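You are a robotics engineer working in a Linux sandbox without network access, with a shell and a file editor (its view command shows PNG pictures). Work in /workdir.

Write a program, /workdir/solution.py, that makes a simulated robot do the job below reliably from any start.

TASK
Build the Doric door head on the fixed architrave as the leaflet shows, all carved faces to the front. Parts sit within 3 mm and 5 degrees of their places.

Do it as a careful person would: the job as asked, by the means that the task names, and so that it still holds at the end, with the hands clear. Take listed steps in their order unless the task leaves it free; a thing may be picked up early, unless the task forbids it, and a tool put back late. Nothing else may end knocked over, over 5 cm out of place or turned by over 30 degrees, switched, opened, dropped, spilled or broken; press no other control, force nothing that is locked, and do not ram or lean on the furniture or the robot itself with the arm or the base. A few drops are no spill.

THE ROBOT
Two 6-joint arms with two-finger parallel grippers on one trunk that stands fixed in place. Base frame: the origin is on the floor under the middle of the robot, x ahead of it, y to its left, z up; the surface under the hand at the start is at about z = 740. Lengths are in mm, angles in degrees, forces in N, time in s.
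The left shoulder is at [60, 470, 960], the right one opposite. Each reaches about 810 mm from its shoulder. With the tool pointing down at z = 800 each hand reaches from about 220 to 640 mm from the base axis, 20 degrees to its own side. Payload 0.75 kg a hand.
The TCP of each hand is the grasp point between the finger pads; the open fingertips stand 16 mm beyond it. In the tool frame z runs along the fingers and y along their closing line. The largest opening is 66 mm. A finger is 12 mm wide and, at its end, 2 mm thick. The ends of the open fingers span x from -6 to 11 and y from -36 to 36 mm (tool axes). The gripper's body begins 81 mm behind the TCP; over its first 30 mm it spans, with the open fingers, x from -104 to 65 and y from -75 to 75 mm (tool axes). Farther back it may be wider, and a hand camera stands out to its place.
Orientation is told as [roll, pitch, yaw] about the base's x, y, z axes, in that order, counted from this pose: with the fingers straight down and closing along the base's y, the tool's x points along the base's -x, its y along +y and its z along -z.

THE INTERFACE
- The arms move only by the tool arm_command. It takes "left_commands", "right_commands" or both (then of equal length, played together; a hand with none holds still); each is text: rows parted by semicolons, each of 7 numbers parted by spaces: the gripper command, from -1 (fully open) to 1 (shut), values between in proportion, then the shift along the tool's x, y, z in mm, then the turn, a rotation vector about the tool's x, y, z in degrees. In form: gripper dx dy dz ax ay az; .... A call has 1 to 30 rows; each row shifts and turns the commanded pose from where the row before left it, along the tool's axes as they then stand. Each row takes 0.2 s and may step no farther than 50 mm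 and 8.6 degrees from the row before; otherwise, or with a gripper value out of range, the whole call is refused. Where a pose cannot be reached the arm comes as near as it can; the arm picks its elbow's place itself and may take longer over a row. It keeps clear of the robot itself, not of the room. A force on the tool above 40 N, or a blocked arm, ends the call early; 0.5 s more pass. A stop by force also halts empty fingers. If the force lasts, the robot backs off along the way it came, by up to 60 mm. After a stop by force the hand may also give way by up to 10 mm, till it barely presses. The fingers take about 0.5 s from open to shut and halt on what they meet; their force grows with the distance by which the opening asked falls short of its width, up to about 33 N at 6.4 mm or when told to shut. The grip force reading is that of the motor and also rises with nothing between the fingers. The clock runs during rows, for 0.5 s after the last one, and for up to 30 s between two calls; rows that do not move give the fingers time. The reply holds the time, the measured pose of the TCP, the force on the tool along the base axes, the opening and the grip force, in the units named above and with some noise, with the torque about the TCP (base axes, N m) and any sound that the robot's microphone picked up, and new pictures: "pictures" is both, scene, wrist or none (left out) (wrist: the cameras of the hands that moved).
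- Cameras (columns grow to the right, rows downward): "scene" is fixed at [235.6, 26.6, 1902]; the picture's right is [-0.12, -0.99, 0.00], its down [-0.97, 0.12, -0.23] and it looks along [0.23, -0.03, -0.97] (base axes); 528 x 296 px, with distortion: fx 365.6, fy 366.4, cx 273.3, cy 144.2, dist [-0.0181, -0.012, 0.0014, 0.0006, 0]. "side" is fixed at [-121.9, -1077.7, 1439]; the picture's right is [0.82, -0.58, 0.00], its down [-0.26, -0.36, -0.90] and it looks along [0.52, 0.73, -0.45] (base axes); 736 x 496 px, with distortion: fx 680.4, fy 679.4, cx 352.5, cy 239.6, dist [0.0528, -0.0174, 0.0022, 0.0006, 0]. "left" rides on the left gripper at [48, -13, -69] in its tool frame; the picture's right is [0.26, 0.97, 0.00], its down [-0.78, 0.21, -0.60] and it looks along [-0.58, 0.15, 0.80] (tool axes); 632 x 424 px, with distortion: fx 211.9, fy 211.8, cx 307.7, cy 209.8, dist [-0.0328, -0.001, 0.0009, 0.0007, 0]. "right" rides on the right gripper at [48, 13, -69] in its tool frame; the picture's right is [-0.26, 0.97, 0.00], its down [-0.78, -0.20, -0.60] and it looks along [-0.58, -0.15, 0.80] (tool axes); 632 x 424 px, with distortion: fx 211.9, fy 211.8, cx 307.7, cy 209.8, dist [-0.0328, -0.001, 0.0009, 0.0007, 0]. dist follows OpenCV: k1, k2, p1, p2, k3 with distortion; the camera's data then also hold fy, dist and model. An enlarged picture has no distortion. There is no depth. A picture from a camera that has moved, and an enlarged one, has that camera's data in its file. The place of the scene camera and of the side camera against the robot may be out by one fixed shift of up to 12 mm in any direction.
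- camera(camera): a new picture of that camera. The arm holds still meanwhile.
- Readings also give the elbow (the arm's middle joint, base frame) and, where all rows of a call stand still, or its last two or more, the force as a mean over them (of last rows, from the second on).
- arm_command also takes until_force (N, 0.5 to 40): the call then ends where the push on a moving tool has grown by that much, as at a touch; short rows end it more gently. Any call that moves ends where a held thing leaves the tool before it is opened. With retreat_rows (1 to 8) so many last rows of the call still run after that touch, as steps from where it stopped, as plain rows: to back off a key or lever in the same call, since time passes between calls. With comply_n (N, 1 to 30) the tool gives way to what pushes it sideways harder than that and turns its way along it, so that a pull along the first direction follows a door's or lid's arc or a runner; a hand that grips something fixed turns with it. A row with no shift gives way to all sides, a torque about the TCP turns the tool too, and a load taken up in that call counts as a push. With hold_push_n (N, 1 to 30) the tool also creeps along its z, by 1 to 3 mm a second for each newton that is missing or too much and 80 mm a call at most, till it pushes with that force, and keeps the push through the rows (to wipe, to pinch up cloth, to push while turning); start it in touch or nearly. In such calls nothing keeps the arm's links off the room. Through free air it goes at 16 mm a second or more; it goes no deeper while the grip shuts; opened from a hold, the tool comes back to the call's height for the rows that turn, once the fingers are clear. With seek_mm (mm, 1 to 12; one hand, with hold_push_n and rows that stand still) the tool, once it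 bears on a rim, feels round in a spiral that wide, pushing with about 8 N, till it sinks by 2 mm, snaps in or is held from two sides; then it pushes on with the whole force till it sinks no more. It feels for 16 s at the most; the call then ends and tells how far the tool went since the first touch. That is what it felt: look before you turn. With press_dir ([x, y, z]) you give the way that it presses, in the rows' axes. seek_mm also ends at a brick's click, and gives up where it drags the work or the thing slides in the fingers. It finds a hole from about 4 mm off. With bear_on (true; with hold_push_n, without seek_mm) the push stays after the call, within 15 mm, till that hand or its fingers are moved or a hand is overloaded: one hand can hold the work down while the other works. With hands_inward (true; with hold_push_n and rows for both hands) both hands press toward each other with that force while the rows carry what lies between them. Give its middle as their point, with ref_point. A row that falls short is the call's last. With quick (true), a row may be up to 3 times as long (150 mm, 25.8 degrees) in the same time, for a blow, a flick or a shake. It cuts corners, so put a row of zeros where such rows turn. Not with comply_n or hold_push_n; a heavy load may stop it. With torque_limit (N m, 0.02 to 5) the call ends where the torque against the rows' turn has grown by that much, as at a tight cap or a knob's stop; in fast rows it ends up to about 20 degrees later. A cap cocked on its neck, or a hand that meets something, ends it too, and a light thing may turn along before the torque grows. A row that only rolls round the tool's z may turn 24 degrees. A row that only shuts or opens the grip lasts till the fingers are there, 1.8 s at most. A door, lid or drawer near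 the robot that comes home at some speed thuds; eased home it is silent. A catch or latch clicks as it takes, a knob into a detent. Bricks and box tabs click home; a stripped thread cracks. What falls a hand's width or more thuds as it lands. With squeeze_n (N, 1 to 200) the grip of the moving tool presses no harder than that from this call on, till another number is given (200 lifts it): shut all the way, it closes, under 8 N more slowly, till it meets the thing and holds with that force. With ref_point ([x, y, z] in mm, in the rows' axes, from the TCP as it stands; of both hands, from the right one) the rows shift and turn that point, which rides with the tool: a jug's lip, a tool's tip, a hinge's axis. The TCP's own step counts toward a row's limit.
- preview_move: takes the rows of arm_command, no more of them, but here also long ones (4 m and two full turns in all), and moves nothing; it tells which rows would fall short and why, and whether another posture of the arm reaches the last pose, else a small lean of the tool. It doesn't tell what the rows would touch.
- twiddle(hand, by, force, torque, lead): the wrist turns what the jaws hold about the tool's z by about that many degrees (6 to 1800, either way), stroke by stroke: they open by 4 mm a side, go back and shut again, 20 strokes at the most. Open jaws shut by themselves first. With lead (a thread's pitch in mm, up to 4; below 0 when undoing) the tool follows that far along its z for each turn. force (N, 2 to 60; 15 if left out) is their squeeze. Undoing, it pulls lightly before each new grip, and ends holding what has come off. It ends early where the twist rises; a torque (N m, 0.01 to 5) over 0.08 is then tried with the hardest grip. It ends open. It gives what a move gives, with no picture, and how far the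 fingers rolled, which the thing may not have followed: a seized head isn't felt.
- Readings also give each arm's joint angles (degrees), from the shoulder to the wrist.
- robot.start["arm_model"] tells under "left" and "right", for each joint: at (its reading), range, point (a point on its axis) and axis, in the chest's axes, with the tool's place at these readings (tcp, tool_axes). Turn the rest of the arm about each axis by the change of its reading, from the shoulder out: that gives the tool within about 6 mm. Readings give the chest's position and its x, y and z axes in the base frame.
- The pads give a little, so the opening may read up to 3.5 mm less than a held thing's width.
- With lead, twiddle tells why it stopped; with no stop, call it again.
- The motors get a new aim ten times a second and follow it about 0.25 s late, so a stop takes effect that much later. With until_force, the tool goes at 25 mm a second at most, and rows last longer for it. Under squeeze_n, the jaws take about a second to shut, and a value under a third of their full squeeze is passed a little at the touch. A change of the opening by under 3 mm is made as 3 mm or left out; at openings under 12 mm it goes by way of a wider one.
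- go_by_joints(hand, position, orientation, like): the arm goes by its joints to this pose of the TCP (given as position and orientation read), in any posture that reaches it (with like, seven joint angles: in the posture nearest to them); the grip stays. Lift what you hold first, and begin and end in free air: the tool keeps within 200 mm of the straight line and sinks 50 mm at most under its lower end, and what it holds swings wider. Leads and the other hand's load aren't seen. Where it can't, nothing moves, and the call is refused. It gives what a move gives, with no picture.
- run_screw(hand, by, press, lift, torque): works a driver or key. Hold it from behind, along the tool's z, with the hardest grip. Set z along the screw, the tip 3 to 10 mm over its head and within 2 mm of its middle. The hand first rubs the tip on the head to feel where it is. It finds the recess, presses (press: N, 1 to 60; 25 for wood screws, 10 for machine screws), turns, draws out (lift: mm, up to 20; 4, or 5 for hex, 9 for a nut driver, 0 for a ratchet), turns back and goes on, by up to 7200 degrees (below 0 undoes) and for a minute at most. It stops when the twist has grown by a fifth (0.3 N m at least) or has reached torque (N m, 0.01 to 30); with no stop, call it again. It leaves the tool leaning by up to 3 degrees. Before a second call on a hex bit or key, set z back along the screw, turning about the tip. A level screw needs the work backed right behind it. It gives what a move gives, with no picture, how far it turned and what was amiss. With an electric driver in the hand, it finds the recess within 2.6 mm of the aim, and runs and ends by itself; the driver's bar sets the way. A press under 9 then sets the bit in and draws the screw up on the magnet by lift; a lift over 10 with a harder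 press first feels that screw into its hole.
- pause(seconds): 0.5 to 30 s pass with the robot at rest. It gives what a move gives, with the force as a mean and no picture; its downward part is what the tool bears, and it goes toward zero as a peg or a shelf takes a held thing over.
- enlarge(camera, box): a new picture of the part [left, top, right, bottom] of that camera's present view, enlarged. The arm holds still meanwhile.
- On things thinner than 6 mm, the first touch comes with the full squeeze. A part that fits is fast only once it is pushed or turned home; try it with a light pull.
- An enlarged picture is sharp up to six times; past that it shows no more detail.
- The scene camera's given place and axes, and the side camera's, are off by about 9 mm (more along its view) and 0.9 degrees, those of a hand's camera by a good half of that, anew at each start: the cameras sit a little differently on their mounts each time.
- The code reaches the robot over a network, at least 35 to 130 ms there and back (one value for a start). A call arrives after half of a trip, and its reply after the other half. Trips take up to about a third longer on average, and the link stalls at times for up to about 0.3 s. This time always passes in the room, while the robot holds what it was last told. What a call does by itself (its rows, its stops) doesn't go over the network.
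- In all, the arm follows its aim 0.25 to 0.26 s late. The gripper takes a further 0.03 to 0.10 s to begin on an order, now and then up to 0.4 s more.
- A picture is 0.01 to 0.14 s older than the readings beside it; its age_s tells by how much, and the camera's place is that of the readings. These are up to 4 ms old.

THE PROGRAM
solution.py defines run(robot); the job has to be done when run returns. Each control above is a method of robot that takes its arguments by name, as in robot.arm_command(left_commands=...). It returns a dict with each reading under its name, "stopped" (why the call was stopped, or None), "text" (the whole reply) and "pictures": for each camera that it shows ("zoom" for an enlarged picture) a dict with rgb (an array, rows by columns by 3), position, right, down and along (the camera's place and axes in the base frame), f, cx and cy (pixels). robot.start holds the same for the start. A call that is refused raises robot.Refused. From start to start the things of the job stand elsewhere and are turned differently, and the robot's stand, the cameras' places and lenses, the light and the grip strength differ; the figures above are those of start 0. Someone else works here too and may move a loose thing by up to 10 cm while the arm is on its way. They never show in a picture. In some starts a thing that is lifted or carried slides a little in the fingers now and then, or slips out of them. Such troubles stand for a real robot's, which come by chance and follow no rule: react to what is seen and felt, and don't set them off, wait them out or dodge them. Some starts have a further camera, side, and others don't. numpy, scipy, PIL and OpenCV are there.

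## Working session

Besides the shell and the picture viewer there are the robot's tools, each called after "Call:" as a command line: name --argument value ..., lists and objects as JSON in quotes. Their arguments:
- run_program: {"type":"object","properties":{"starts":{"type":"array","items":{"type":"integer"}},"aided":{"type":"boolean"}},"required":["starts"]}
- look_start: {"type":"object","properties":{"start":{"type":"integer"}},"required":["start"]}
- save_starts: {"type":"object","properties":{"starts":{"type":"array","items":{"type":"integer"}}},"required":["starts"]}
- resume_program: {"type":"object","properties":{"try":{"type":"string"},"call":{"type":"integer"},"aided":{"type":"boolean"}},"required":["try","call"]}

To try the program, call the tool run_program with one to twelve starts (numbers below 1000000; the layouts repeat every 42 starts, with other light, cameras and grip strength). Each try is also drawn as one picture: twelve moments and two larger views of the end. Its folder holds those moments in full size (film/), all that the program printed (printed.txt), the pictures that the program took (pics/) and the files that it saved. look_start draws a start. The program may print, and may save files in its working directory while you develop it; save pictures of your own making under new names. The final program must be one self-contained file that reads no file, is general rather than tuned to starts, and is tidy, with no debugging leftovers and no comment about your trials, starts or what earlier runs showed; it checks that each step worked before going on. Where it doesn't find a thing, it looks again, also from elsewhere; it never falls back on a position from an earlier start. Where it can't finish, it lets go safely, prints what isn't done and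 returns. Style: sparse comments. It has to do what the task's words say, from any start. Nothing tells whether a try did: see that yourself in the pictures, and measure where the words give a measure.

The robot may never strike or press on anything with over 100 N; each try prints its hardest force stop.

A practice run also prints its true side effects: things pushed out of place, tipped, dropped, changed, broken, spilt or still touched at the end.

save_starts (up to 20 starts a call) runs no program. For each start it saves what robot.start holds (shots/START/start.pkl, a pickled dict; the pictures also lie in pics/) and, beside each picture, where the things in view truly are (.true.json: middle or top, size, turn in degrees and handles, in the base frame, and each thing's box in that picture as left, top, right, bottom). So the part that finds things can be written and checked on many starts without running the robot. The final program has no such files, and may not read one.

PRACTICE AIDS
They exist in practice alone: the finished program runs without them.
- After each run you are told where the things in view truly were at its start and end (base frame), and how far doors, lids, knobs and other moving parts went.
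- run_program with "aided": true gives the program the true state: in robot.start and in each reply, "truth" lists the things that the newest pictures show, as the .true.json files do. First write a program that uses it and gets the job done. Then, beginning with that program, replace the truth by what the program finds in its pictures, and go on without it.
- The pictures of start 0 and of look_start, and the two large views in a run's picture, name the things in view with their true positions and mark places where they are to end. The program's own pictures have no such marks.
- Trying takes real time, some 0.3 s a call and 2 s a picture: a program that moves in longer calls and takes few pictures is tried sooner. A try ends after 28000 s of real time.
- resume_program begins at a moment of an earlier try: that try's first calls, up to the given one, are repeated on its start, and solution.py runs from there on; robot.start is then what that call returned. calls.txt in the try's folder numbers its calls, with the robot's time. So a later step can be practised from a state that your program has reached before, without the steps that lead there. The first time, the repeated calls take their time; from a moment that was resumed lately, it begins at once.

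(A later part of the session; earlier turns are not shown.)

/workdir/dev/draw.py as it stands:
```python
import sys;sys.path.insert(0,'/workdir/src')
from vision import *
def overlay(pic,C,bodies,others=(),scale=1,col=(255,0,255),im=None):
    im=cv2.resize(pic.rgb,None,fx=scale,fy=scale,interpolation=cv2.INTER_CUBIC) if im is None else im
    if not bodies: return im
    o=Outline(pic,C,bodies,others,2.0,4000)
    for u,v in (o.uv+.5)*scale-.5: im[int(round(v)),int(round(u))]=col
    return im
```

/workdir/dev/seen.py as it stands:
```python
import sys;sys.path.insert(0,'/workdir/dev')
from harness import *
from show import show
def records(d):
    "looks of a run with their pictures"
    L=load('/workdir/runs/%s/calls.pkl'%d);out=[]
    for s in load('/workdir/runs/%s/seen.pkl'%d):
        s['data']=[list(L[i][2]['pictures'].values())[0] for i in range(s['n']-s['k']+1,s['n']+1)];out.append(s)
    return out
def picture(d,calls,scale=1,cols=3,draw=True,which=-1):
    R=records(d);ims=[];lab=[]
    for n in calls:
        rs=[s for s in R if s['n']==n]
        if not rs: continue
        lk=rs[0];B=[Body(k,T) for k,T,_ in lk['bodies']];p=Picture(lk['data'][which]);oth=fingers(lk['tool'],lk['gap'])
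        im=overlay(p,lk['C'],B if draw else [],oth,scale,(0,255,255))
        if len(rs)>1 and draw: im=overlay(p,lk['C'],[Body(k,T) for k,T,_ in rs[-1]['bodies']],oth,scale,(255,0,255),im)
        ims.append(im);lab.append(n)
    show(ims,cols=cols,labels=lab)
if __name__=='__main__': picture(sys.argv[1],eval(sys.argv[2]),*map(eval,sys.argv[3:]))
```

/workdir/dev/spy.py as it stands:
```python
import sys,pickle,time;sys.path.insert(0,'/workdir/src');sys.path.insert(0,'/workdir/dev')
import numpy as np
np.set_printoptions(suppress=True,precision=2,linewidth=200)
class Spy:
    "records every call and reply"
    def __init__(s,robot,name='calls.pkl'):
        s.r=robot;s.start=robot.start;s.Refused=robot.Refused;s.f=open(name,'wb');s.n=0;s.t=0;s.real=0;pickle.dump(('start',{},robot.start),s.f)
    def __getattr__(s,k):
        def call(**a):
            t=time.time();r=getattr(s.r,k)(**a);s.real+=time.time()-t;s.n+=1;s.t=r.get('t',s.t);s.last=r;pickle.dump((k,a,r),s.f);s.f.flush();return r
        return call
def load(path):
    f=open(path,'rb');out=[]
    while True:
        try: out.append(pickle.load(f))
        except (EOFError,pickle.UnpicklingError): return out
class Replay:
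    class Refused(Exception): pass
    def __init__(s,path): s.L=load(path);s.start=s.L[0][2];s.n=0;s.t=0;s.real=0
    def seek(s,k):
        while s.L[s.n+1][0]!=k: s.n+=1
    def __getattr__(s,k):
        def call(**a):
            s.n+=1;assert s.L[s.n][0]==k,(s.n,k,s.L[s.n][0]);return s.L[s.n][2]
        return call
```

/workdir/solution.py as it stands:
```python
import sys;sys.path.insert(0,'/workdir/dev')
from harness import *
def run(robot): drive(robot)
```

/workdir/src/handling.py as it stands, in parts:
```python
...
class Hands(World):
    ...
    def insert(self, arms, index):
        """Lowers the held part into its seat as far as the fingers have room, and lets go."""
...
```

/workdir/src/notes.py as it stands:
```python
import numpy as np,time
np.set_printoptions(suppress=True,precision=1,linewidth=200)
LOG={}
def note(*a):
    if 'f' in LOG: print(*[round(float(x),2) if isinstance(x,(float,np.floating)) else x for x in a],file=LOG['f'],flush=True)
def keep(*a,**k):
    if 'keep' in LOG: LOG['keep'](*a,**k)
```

View /workdir/v/a.png

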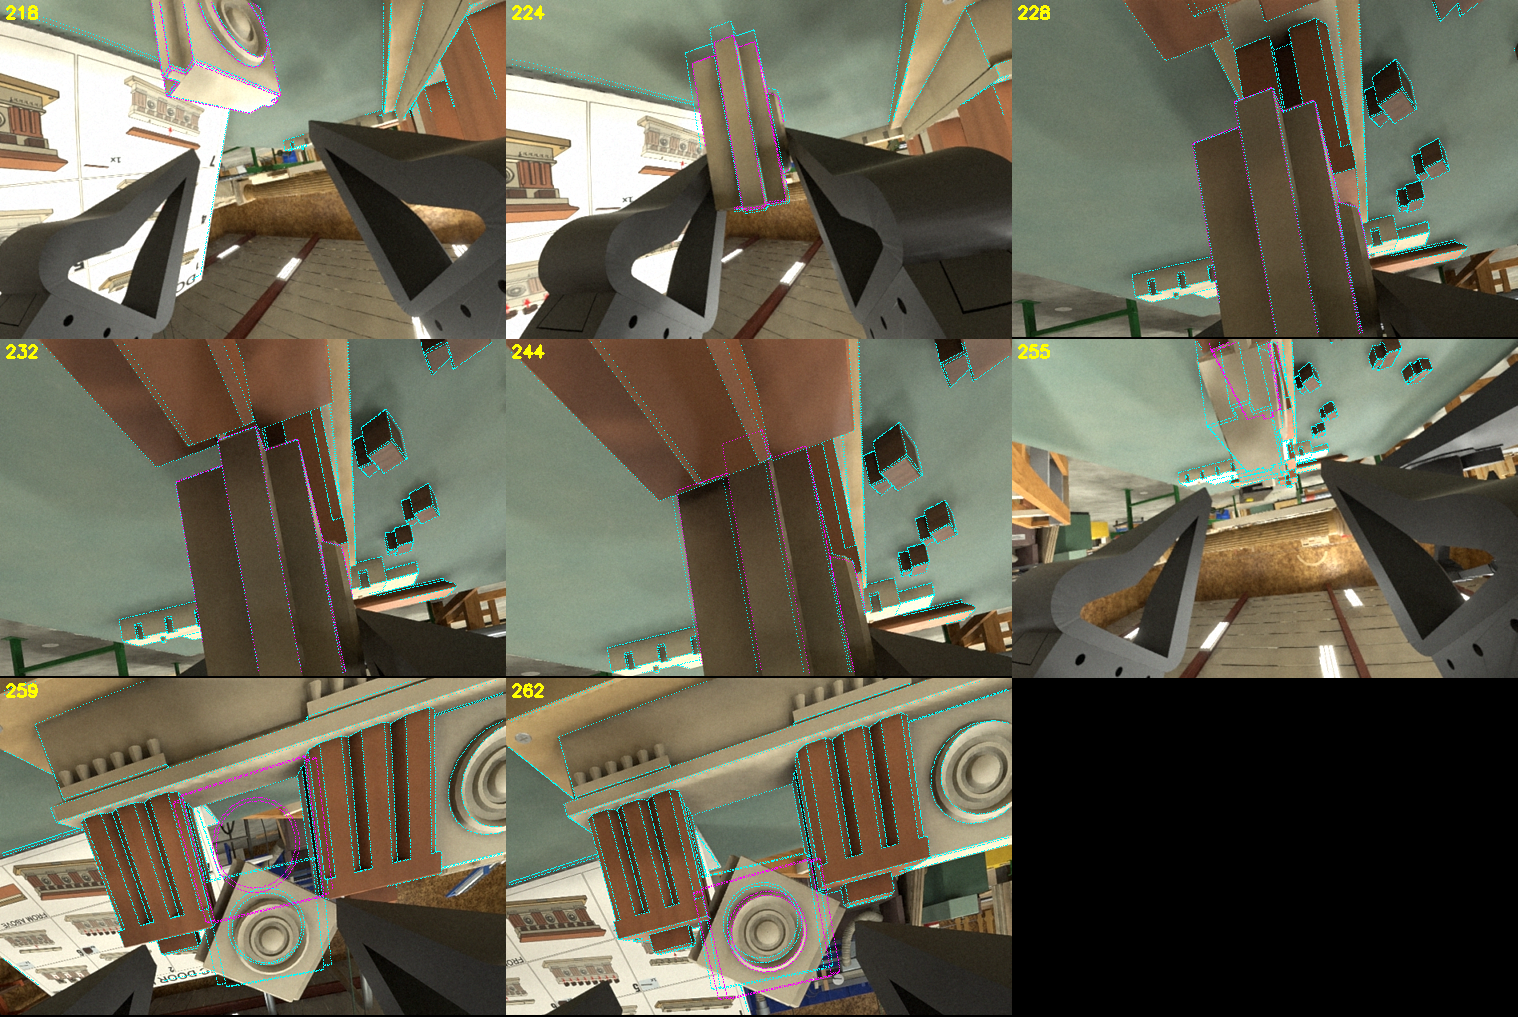

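```bash
cd /workdir; awk '/SAVED 553/,/SETBACK 619/' runs/022_start9/log.txt | grep -v "look\|settle" | cut -c1-130 | sed -n 8,62p; python dev/seen.py 022_start9 "[$(awk '/SAVED 553/,/SETBACK 619/' runs/022_start9/log.txt | grep '#' | awk '{print $2}' | sed -n 4,9p | paste -sd,)]" 0.8 3; awk '/SAVED 297/,/SETBACK 318/' runs/022_start8/log.txt | grep -v "look" | cut -c1-130 | tail -12;  python - <<'E'
import sys;sys.path.insert(0,'/workdir/dev')
from harness import *
L=load('/workdir/runs/022_start8/calls.pkl')
for n in range(314,320):
    k,a,r=L[n]
    if k=='arm_command':print(n,r.get('t'),r.get('left_position'),r.get('left_orientation'),r.get('left_wrist_force'),r.get('left_moment'),r.get('left_joint angles'),a['left_commands'][:130])
E
```

```text
  refit dentil 0.35 111 [-1.2 -0.6  0.6 -0.1  0.4  0.1]
   # 564
  refit dentil 0.37 112 [-1.3 -0.3  1.  -0.4 -3.6 -0.3]
  refit dentil 0.34 385 [-1.4 -0.1  0.6  0.4  0.2 -0.1]
INSERT dentil 4 0
   # 568
  refit dentil 0.29 115 [ 0.3 -0.  -0.3 -0.3 -0.9  0.2]
  refit dentil 0.3 427 [-0.7 -0.2  0.5  0.2  0.4 -0.4]
  refit dentil 0.3 128 [-5.6 -0.3  3.7 -0.  -9.8  0.5]
  refit dentil 0.29 449 [ 0.4  0.2 -0.3  0.8  2.2  1.3]
   feel r [ 0.4  0.  -4.   0.4  0.1  0.4]
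   feel r [-1.3 -1.2 -3.1  0.3  0.4  0.4]
   feel r [-1.3 -0.7 -3.1  0.4  0.4  0.6]
   feel r [ 0.3  0.2 -3.3  0.6 -0.3  0.9]
   feel r [-0.7  0.4 -3.3  0.8 -0.3  0.9]
   feel r [-0.9 -0.1 -2.5  0.6 -0.3  0.6]
   feel r [ 0.8 -0.3 -2.2  0.6 -0.8  0.7]
   rub [array([ 5.6,  1. , 10.1,  1.2, -2.2,  0.8])]
   # 579
  refit dentil 0.33 115 [ 0.5  0.1  0.4  0.1 -3.4  0.4]
  refit dentil 0.27 445 [-0.8  0.1  0.7  0.4 -0.1  0.9]
  refit dentil 0.55 98 [ 6.6 -0.2 -6.3  0.1 14.9 -0.4]
  refit dentil 0.45 385 [ 0.4  0.2  0.2  0.  -0.6 -0.3]
   in [array([  1.1,   0.7,  17. ,   1.1, -16.3,   1.3])]
INSERT dentil 4 0
   # 585
  refit dentil 0.43 68 [ 0.4 -0.1  0.4 -0.1 -1.  -0. ]
  refit dentil 0.39 372 [ 0.   0.2 -0.1  0.2  0.8  0.2]
   feel r [ 0.8  0.3 -4.3 -0.2 -0.1 -0.1]
   feel r [ 0.5 -1.   2.8 -0.  -0.3 -0.5]
   # 591
  refit dentil 0.38 68 [-0.3 -0.1 -0.2 -0.1  0.1 -0. ]
  refit dentil 0.37 386 [-0.3  0.3  0.2  0.1 -0.1  1. ]
   in [array([ 0.7, -1.6,  2.8,  0.1,  0. , -1.5])]
   down [array([-1.1, -2.3, -9.4, -0.5,  1.5, -0. ])]
   down [array([ 1.7, -4. , -1.5, -0.2,  0.7, -0.4])]
   rub [array([ 2.8, -5.8, 24.3, -0.2,  0.5, -0.3])]
   down [array([ 3. , -5.2,  9.9, -0.2,  0.3, -0.3])]
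INSERT dentil 4 0
   # 599
  refit dentil 0.05 96 [ 0.2 -0.   1.4 -0.  -1.2 -0. ]
  refit dentil 0.31 108 [ -5.   -0.1   8.6  -0.1 -22.4  -0.1]
  refit dentil 0.3 330 [-1.   0.3  0.2 -0.2  0.5  0.1]
   feel r [ 2.  -1.5 -2.3 -1.8  3.6 -0.9]
   feel r [ 0.5  0.5  3.6 -0.9  1.5 -0.7]
   # 605
  refit dentil 0.27 108 [ 0.2 -0.1 -0.7  0.1  0.3 -0.3]
  refit dentil 0.22 422 [-0.3  0.   0.4 -0.1 -1.4 -0.1]
  refit dentil 0.27 108 [ 0.2 -0.2 -0.7  0.2  0.4 -0.4]
  refit dentil 0.22 422 [-0.3  0.1  0.4 -0.2 -1.4 -0.1]
   in [array([ 0.1,  0.4,  3.7, -0.8,  2.9, -0.3])]
   down [array([-1.3, -1.2, -9.5, -0.2,  1.1, -0.3])]
   down [array([-2. , -0.1, -4.4, -0.3,  0.6, -0.1])]
   rub [array([-2.2, -0.8, 18.2, -0.3,  0.5, -0.2])]
   down [array([-2.5, -1. ,  0.1, -0.3,  0.8,  0.3])]
   settle l [-6.6 -5.8 -8.   0.4  0.9 -0.7] 6.6
   # 314
  refit panel 0.26 326 [-0.8 -0.9  1.4 -1.6  3.6  0.3]
  refit panel 0.23 683 [ 0.8  0.3  0.1 -1.7 -0.3  1.6]
  refit panel 0.33 327 [-1.7 -2.  -8.6 -8.3  3.8 -1.3]
  refit panel 0.33 840 [ 0.  -0.   0.8 -1.2 -0.5 -0.1]
   settle l [ -3.5  -3.2 -10.8   3.8  -2.4  -2.7] 6.94
   settle l [ -6.6 -10.7  -4.3   1.3  -1.6  -2.5] 21.45
   settle l [ -7.2 -13.   -2.4   0.2  -0.8  -2. ] 25.98
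   settle l [ -7.9 -12.9  -2.2  -0.4  -0.2  -1.4] 25.86
   feel l [ -7.9 -12.9  -6.2  -0.4  -0.2  -1.4]
SETBACK 318 in row 3 (left hand): the force on the tool passed its limit at 40 N (the readings are from after the stop); t
315 522.1 [581.6, 110.7, 930.1] [-3.7, -45.2, -85.7] [-9.1, 12.4, 19.8] [-0.14, 0.58, -0.12] [22.5, 50.4, 0.0, 46.2, 44.6, 70.1, -75.6] 1.0000 -1.5903 -3.4944 7.3090 -0.2670 2.4823 3.4080;1.0000 0.0000 0.0000 0.0000 0.0000 0.0000 -0.0000
316 523.0 [581.5, 111.9, 928.2] [-2.5, -44.2, -87.1] [-17.7, 18.9, 22.1] [-0.02, 0.66, -0.08] [22.7, 50.4, 0.0, 46.1, 43.4, 70.1, -75.9] 1.0000 -5.3562 -6.5585 9.3904 0.5806 0.9389 2.3746;1.0000 -0.0000 0.0000 -0.0000 -0.0000 -0.0000 -0.0000
317 524.0 [581.6, 111.2, 928.0] [-1.7, -43.6, -88.2] [-18.4, 23.2, 22.6] [0.09, 0.84, -0.16] [22.9, 50.5, 0.0, 45.6, 42.7, 70.3, -76.1] 1.0000 -7.3195 -6.5499 9.1093 0.7306 0.1538 1.6125;1.0000 0.0000 0.0000 0.0000 -0.0000 -0.0000 0.0000
318 525.0 [581.8, 111.9, 928.6] [-2.4, -43.6, -87.5] [0.4, 0.8, 1.6] [0.06, 0.13, 0.06] [22.8, 50.8, 0.0, 45.1, 42.7, 70.8, -75.4] 1.0000 -1.5425 -3.9418 8.2917 0.5242 0.1230 0.5749;1.0000 -1.5465 -3.9745 8.2896 0.5236 0.1244 0.5765;1.0000 0.0000 0.0000 0.0000 
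319 526.8 [578.0, 111.5, 952.4] [-2.3, -43.0, -88.1] [0.6, -0.1, -4.2] [-0.11, -0.1, 0.09] [23.1, 49.6, 0.0, 42.4, 41.3, 74.0, -72.8] 1.0000 -13.3559 -0.6164 -12.3039 -0.5695 -0.2742 0.8112;1.0000 -5.1606 -0.3364 -5.4508 0.0276 -0.0028 0.0282;1.0000 -5.1564 -0.342
```

```bash
cd /workdir; ls; ls src dev; wc -l src/*; cat dev/build.py; cat dev/drv.sh
```

```text
dev
mont.py
ortho.py
pics
runs
shots
solution.py
src
start0
v
dev:
__pycache__
b.sh
ba.py
ba0.pkl
ba1.pkl
ba2.pkl
brief.sh
build.py
bundle.py
dims.py
draw.py
drv.sh
harness.py
kin.py
offline.py
replay.py
rig.py
seen.py
show.py
small.py
spy.py
stats.py
sub.py
surveys.py
under.py
vis.py

src:
__pycache__
arms.py
geometry.py
handling.py
header.txt
job.py
notes.py
overhead.py
planning.py
shapes.py
vision.py
world.py
      0 src/__pycache__
    191 src/arms.py
    144 src/geometry.py
    306 src/handling.py
      5 src/header.txt
    229 src/job.py
      7 src/notes.py
    131 src/overhead.py
    214 src/planning.py
    208 src/shapes.py
    211 src/vision.py
    206 src/world.py
   1852 total
import re
out,imports=[],[]
for m in 'geometry shapes vision arms overhead planning world handling job'.split():
    lines=[]
    for l in open('/workdir/src/%s.py'%m).read().split('\n'):
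        if l.endswith('#D') or re.match(r'from \w+ import \*',l): continue
        if m!='geometry' and re.match(r'(from|import) ',l): imports.append(l);continue
        lines.append(l)
    out.append('\n'.join(lines).strip('\n'))
s='\n\n\n'.join(out)+'\n'
s=s.replace('from scipy.spatial import','\n'.join(imports+['from scipy.spatial import']),1)
s=open('/workdir/src/header.txt').read()+s
open('/workdir/solution.py','w').write(s);compile(s,'solution.py','exec');print(s.count('\n'),'lines')
assert 'note(' not in s.replace('denote','') and 'keep(' not in s
#!/bin/bash
# writes a dev driver; argument: extra arguments of drive
printf "import sys;sys.path.insert(0,'/workdir/dev')\nfrom harness import *\ndef run(robot): drive(robot$1)\n" > /workdir/solution.pywc: src/__pycache__: Is a directory
```

```bash
cd /workdir; cat src/header.txt src/geometry.py src/shapes.py
```

```text
"""Builds the Doric door head.

The parts are found in the scene camera's pictures. Each hand's camera is fitted to models of the parts, which
calibrates that arm, measures how a part sits in the fingers, steers it into its seat and checks it there.
"""
from collections import Counter
from itertools import product

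import cv2
import numpy as np
from scipy.spatial import ConvexHull, cKDTree

RAD = np.pi / 180
DOWN = np.diag([-1.0, 1.0, -1.0])
UP = np.array([0.0, 0.0, 1.0])
TABLE_Z = 740.0


# ---------------------------------------------------------------- poses (4 x 4, mm and degrees)

def vec(*a):
    return np.array(a, float)


def norm(v, axis=-1):
    return np.linalg.norm(v, axis=axis)


def unit(v):
    return v / norm(v)[..., None]


def rot(v):
    return cv2.Rodrigues(np.asarray(v, float) * RAD)[0]


def rotvec(R):
    v = vec(R[2, 1] - R[1, 2], R[0, 2] - R[2, 0], R[1, 0] - R[0, 1]) / 2
    sin, cos = norm(v), (np.trace(R) - 1) / 2
    if cos < -0.999:
        return cv2.Rodrigues(np.ascontiguousarray(R))[0].ravel() / RAD
    return v * np.arctan2(sin, cos) / RAD / max(sin, 1e-12)


def rx(deg):
    return rot((deg, 0, 0))


def ry(deg):
    return rot((0, deg, 0))


def rz(deg):
    return rot((0, 0, deg))


def pose(R=None, p=(0, 0, 0)):
    T = np.eye(4)
    if R is not None:
        T[:3, :3] = R
    T[:3, 3] = p
    return T


def at(x=0.0, y=0.0, z=0.0):
    return pose(None, (x, y, z))


def inv(T):
    return pose(T[:3, :3].T, -T[:3, :3].T @ T[:3, 3])


def apply(T, P):
    if T.ndim > 2:
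        return P @ T[:, :3, :3].transpose(0, 2, 1) + T[:, None, :3, 3]
    return P @ T[:3, :3].T + T[:3, 3]


def raised(T, by):
    return at(z=by) @ T


def apart(A, B):
    return norm(A[:3, 3] - B[:3, 3]), norm(rotvec(A[:3, :3].T @ B[:3, :3]))


def blend(A, B, s):
    return pose(A[:3, :3] @ rot(s * rotvec(A[:3, :3].T @ B[:3, :3])), (1 - s) * A[:3, 3] + s * B[:3, 3])


def nudge(T, d, about):
    """T shifted by d[:3] and turned by d[3:] about a point."""
    R = rot(d[3:])
    return pose(R @ T[:3, :3], about + R @ (T[:3, 3] - about) + d[:3])


def offset(T, T0, about):
    """The nudge that takes T0 to T."""
    D = T @ inv(T0)
    return np.r_[apply(D, about) - about, rotvec(D[:3, :3])]


def spread(mm, deg):
    return np.diag(np.r_[np.broadcast_to(mm, 3), np.broadcast_to(deg, 3)] ** 2.0)


class Chain:
    """An arm's joints: azimuth, shoulder, elbow, forearm roll, wrist pitch, wrist roll."""
    UPPER, FORE, HAND, CRANK = 305.94, 300.0, 199.7, 11.31
    LOW = vec(-115, -90, 24, -150, 14, -165)
    HIGH = vec(115, 66, 160, 150, 118, 165)
    FLANGE = np.array([[0, 0, 1.0], [0, 1, 0], [-1, 0, 0]])

    def __init__(self, shoulder):
        self.shoulder = shoulder

    def frames(self, q):
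        R1 = rz(q[0])
        elbow = self.shoulder + R1 @ ry(q[1] + self.CRANK)[:, 2] * self.UPPER
        R3 = R1 @ ry(q[1] + q[2] - 90)
        wrist = elbow + R3[:, 0] * self.FORE
        R4 = R3 @ rx(q[3])
        R5 = R4 @ ry(q[4])
        T = pose(R5 @ rx(q[5]) @ self.FLANGE, wrist + R5[:, 0] * self.HAND)
        axes = np.array([UP, R1[:, 1], R1[:, 1], R3[:, 0], R4[:, 1], R5[:, 0]])
        return T, np.array([self.shoulder, self.shoulder, elbow, wrist, wrist, wrist]), axes

    def tool(self, q):
        return self.frames(q)[0]

    def jacobian(self, q, about):
        _, points, axes = self.frames(q)
        return np.vstack([np.cross(axes, about - points).T * RAD, axes.T])

    def joints(self, T):
        """The angles for one tool pose or for an array of them; out of reach, the arm is straight."""
        x, y, z = np.moveaxis(T[..., :3, 3] - T[..., :3, 2] * self.HAND - self.shoulder, -1, 0)
        azimuth = np.arctan2(y, x)
        bend = np.arccos(np.clip((x * x + y * y + z * z - self.UPPER ** 2 - self.FORE ** 2) / (2 * self.UPPER * self.FORE), -1, 1))
        lean = np.arctan2(np.hypot(x, y), z) - np.arctan2(self.FORE * np.sin(bend), self.UPPER + self.FORE * np.cos(bend))
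        out = np.stack([np.cos(azimuth), np.sin(azimuth), 0 * x], -1)
        along = out * np.sin(lean + bend)[..., None] + UP * np.cos(lean + bend)[..., None]
        across = np.cross(UP, out)
        M = np.stack([along, across, np.cross(along, across)], -2) @ T[..., :3, :3] @ self.FLANGE.T
        return np.stack([azimuth, lean - self.CRANK * RAD, bend + self.CRANK * RAD, np.arctan2(M[..., 1, 0], -M[..., 2, 0]),
                         np.arccos(np.clip(M[..., 0, 0], -1, 1)), np.arctan2(M[..., 0, 1], M[..., 0, 2])], -1) / RAD

    def allows(self, q, slack=0.0):
        return ((q > self.LOW - slack) & (q < self.HIGH + slack)).all(-1)
from geometry import *


# ---------------------------------------------------------------- part models (x across, front towards -y, z up)

TABLE, CREAM, TAN, BRICK, WALNUT, PAPER, ROBOT, UNKNOWN = range(8)
REDNESS = vec(0.0, 0.18, 0.28, 0.5, 0.41, 0.15, 0.0, 0.0)


def inset(poly, by):
    d = unit(np.roll(poly, -1, 0) - poly)
    n = np.c_[-d[:, 1], d[:, 0]]
    n *= np.sign((n * (poly.mean(0) - poly)).sum())
    m = np.roll(n, 1, 0)
    return poly + by * (n + m) / (1 + (n * m).sum(1))[:, None]


def prism(poly, z0, z1, top=0.0, foot=0.0):
    poly = np.array(poly, float)
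    rings = [(poly, z0 + foot), (poly, z1 - top)] + [(inset(poly, c), z) for c, z in ((foot, z0), (top, z1)) if c]
    return np.vstack([np.c_[ring, np.full(len(ring), z)] for ring, z in rings])


def box(x0, x1, y0, y1, z0, z1, top=0.0, foot=0.0):
    return prism([(x0, y0), (x1, y0), (x1, y1), (x0, y1)], z0, z1, top, foot)


def block(x0, x1, y0, y1, z0, z1, bevel=0.8):
    middle, half = vec(x0 + x1, y0 + y1, z0 + z1) / 2, vec(x1 - x0, y1 - y0, z1 - z0) / 2
    return np.array([middle + signs * (half - bevel + bevel * e) for signs in product((-1, 1), repeat=3) for e in np.eye(3)])


def circle(x, y, r, n=12):
    a = np.arange(n) * 2 * np.pi / n
    return np.c_[x + r * np.cos(a), y + r * np.sin(a)]


def hull2(points):
    return cv2.convexHull(np.round(points).astype('i4'))


class Shape:
    """A union of convex pieces, with points along its creases."""

    def __init__(self, *groups, edges=True):
        self.pieces = [np.array(v, float) for _, pieces in groups for v in pieces]
        self.stuff = [stuff for stuff, pieces in groups for _ in pieces]
        hulls = [ConvexHull(v) for v in self.pieces]
        self.planes = [h.equations[np.unique(h.equations.round(4), axis=0, return_index=True)[1]].astype('f4')
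                       for h in hulls]
        self.corners = np.vstack(self.pieces)
        self.lo, self.hi = self.corners.min(0), self.corners.max(0)
        self.middle = (self.lo + self.hi) / 2
        if edges:
            self.trace(hulls)

    def depth(self, P):
        return np.min([(P @ p[:, :3].T + p[:, 3]).max(-1) for p in self.planes], 0)

    def trace(self, hulls):
        rows = []
        for h in hulls:
            for f, k in product(range(len(h.simplices)), range(3)):
                n1, n2 = h.equations[f, :3], h.equations[h.neighbors[f, k], :3]
                if h.neighbors[f, k] > f and n1 @ n2 < 0.9999:
                    a, b = h.points[np.delete(h.simplices[f], k)]
                    length = norm(b - a)
                    s = np.arange(int(length / (0.6 if length < 100 else 1.5)) + 1)
                    rows.append(np.c_[a + np.outer((s + 0.5) / len(s), b - a),
                                      np.tile([*unit(b - a), *n1, *n2, length / len(s)], (len(s), 1)),
                                      (s * 0.618034 + 0.37 * len(rows)) % 1])
        e = np.vstack(rows)
        u, v = e[:, 6:9], np.cross(e[:, 3:6], e[:, 6:9])
        solid = sum((self.depth(e[:, :3] + 0.1 * (np.cos(w) * u + np.sin(w) * v)) < 0).astype(int)
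                    for w in (np.arange(24) + 0.5) * np.pi / 12)
        smooth = (u * e[:, 9:12]).sum(1) > 0.82
        keep = np.where(smooth, solid <= 12, (np.abs(solid - 12) > 1) & (solid < 23))
        self.P, self.tangent, self.face1, self.face2 = np.split(e[keep, :12], 4, 1)
        self.share, self.lot, self.smooth = e[keep, 12], e[keep, 13], smooth[keep]

    def cast(self, origin, rays, reach, stuff):
        """Shortens `reach` along each ray to its first hit, noting what was hit."""
        with np.errstate(divide='ignore', invalid='ignore'):
            a, b = (self.lo - origin) / rays, (self.hi - origin) / rays
            near, far = np.minimum(a, b).max(1), np.maximum(a, b).min(1)
            some = np.flatnonzero((near <= far) & (far > 0) & (near < reach))
            if not len(some):
                return
            d, best, what = rays[some].astype('f4').T, reach[some], stuff[some]
            for p, m in zip(self.planes, self.stuff):
                slope = p[:, :3] @ d
                t = -(p[:, :3] @ origin + p[:, 3] + 0.02).astype('f4')[:, None] / slope
                near = np.where(slope < 0, t, -1e9).max(0)
                hit = (near < np.where(slope >= 0, t, 1e9).min(0)) & (near > 0) & (near < best)
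                best[hit], what[hit] = near[hit], m
            reach[some], stuff[some] = best, what


FRIEZE_Z, FRIEZE_H, BAND_H, SLOT_Z, CORONA_H = 58.0, 66.0, 35.7, 13.2, 18.0
BAND_Y, CORONA_Y, CROWN_Y = -1.3, -12.35, -14.9
TENONS = (-171.0, -57.0, 57.0, 171.0)
SLOTS = tuple(50.0 * (i - 3.5) for i in range(8))


def tenon(x, z):
    return box(x - 12, x + 12, -6, 6, z, z + 12, 1.5)


def pins(x, y, z):
    return [prism(circle(s * x, y, 4), z, z + 9, 1.5) for s in (-1, 1)]


def architrave():
    regulae = [box(x - 26, x + 26, -23, -20, 48.8, 51.3) for x in TENONS]
    return Shape((TAN, [box(-225, 225, -40.3, 40, 0, 17.5, 0.6)] + [tenon(x, FRIEZE_Z) for x in TENONS]),
                 (CREAM, [box(-199, 199, -20, 20, 17.5, 51.3), box(-204, 204, -25.3, 20, 51.3, FRIEZE_Z, 0.6)] + regulae))


def triglyph():
    h = FRIEZE_H
    bars = [prism([(a, -15.9), (a + 4.1, -20), (b - 4.1, -20), (b, -15.9)], 0, 56)
            for a, b in ((-26, -8.7), (-8.7, 8.7), (8.7, 26))]
    return Shape((BRICK, [box(-26, 26, 4.25, 20, 0, h), box(-19.65, 19.65, -4.25, 4.25, 0, h),
                          box(-26, 26, -15.9, -4.25, 0, h), box(-26, 26, -20, -15.9, 56, h), tenon(0, h)] + bars))


def panel():
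    rosette = np.vstack([np.insert(circle(0, 32.5, r, 20), 1, y, 1) for r, y in ((22.4, -11), (19.8, -15.9))])
    tongues = [box(a, b, -3.95, 3.95, 0, 65, 0.8, 0.8) for a, b in ((-36.9, -29), (29, 36.9))]
    return Shape((CREAM, [box(-30.55, 30.55, -11, 17.1, 0, 65, 0.8, 0.8), rosette] + tongues))


def band():
    pieces = [box(-205, 205, -11, 21, 0, BAND_H), box(-205, 205, -21, -11, 0, SLOT_Z)]
    for a, b in zip((None,) + SLOTS, SLOTS + (None,)):
        left = [(-205, -11), (-205, -21)] if a is None else [(a + 9.05, -11), (a + 5.9, -21)]
        right = [(205, -21), (205, -11)] if b is None else [(b - 5.9, -21), (b - 9.05, -11)]
        pieces.append(prism(left + right, SLOT_Z, BAND_H))
    return Shape((CREAM, pieces), (TAN, pins(150, 3, BAND_H)))


def dentil():
    tail = prism([(-5.4, -1), (5.4, -1), (8.55, 9.7), (-8.55, 9.7)], 0, 22.3, 0.8, 0.8)
    return Shape((WALNUT, [box(-14.1, 14.1, -18.4, 0, 0, 22.3, 0.8, 0.8), tail]))


def corona():
    return Shape((CREAM, [block(-212.5, 212.5, -29, 29, 0, CORONA_H)]), (TAN, pins(120, -4, CORONA_H)))


def crown():
    rings = [np.array([(x, y, z) for x in (e - 226.5, 226.5 - e) for y in (e - 28.65, 28.65)])
             for z, e in ((0, 14), (4.5, 13.5), (8.5, 10.7), (12, 7), (15.5, 3.3), (19, 0.7), (22, 0), (25.8, 0))]
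    return Shape((BRICK, [np.vstack(rings[:2]), np.vstack(rings[1:3]), np.vstack(rings[2:])]))


def leaflet():
    strips = [[(x, 19.1 * k + t - 95, 31.75 * k) for x in (-210, 210) for k in (i, i + 1) for t in (0, 4)] for i in range(8)]
    return Shape((PAPER, strips + [box(-210, 210, -95, 95, 0, 3)]))


SHAPES = {make.__name__: make() for make in (architrave, triglyph, panel, band, dentil, corona, crown, leaflet)}


class Body:
    def __init__(self, kind, T=None, shape=None):
        self.kind, self.T, self.shape = kind, T, shape or SHAPES[kind]
        self.seat, self.facing = None, 0.0

    @property
    def middle(self):
        return apply(self.T, self.shape.middle)

    @property
    def perched(self):
        return apply(self.T, self.shape.corners)[:, 2].min() > TABLE_Z + 10

    def moved(self, T):
        return Body(self.kind, T, self.shape)


def cast(bodies, origin, rays):
    reach, stuff = np.full(len(rays), 5000.0), np.full(len(rays), UNKNOWN)
    down = rays[:, 2] < -0.05
    t = (TABLE_Z - origin[2]) / rays[down, 2]
    x, y, _ = (origin + rays[down] * t[:, None]).T
    reach[down] = t + 40
    stuff[down] = np.where((x > 200) & (x < 950) & (np.abs(y) < 570), TABLE, UNKNOWN)
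    for b in bodies:
        R = b.T[:3, :3]
        b.shape.cast((origin - b.T[:3, 3]) @ R, rays @ R, reach, stuff)
    return reach, stuff


def finger(s):
    blade = [(x, s * y, z) for x in (-5, 11) for y, z in ((-1, 18), (4, 18))]
    waist = [(x, s * y, -31) for x in (-26, 22) for y in (2, 20)]
    root = [(x, s * y, z) for x in (-30, 31) for y in (4, 29) for z in (-40, -56)]
    slide = box(-20, 22, min(4 * s, 29 * s), max(4 * s, 29 * s), -75, -50)
    return Shape((ROBOT, [blade + waist, waist + root, slide]), edges=False)


FINGERS = {s: finger(s) for s in (-1, 1)}


def fingers(tool, opening):
    return [Body('finger', tool @ at(y=s * opening / 2), shape) for s, shape in FINGERS.items()]
Body.__getstate__ = lambda b: {k: v for k, v in b.__dict__.items() if k != 'shape'}  #D
```

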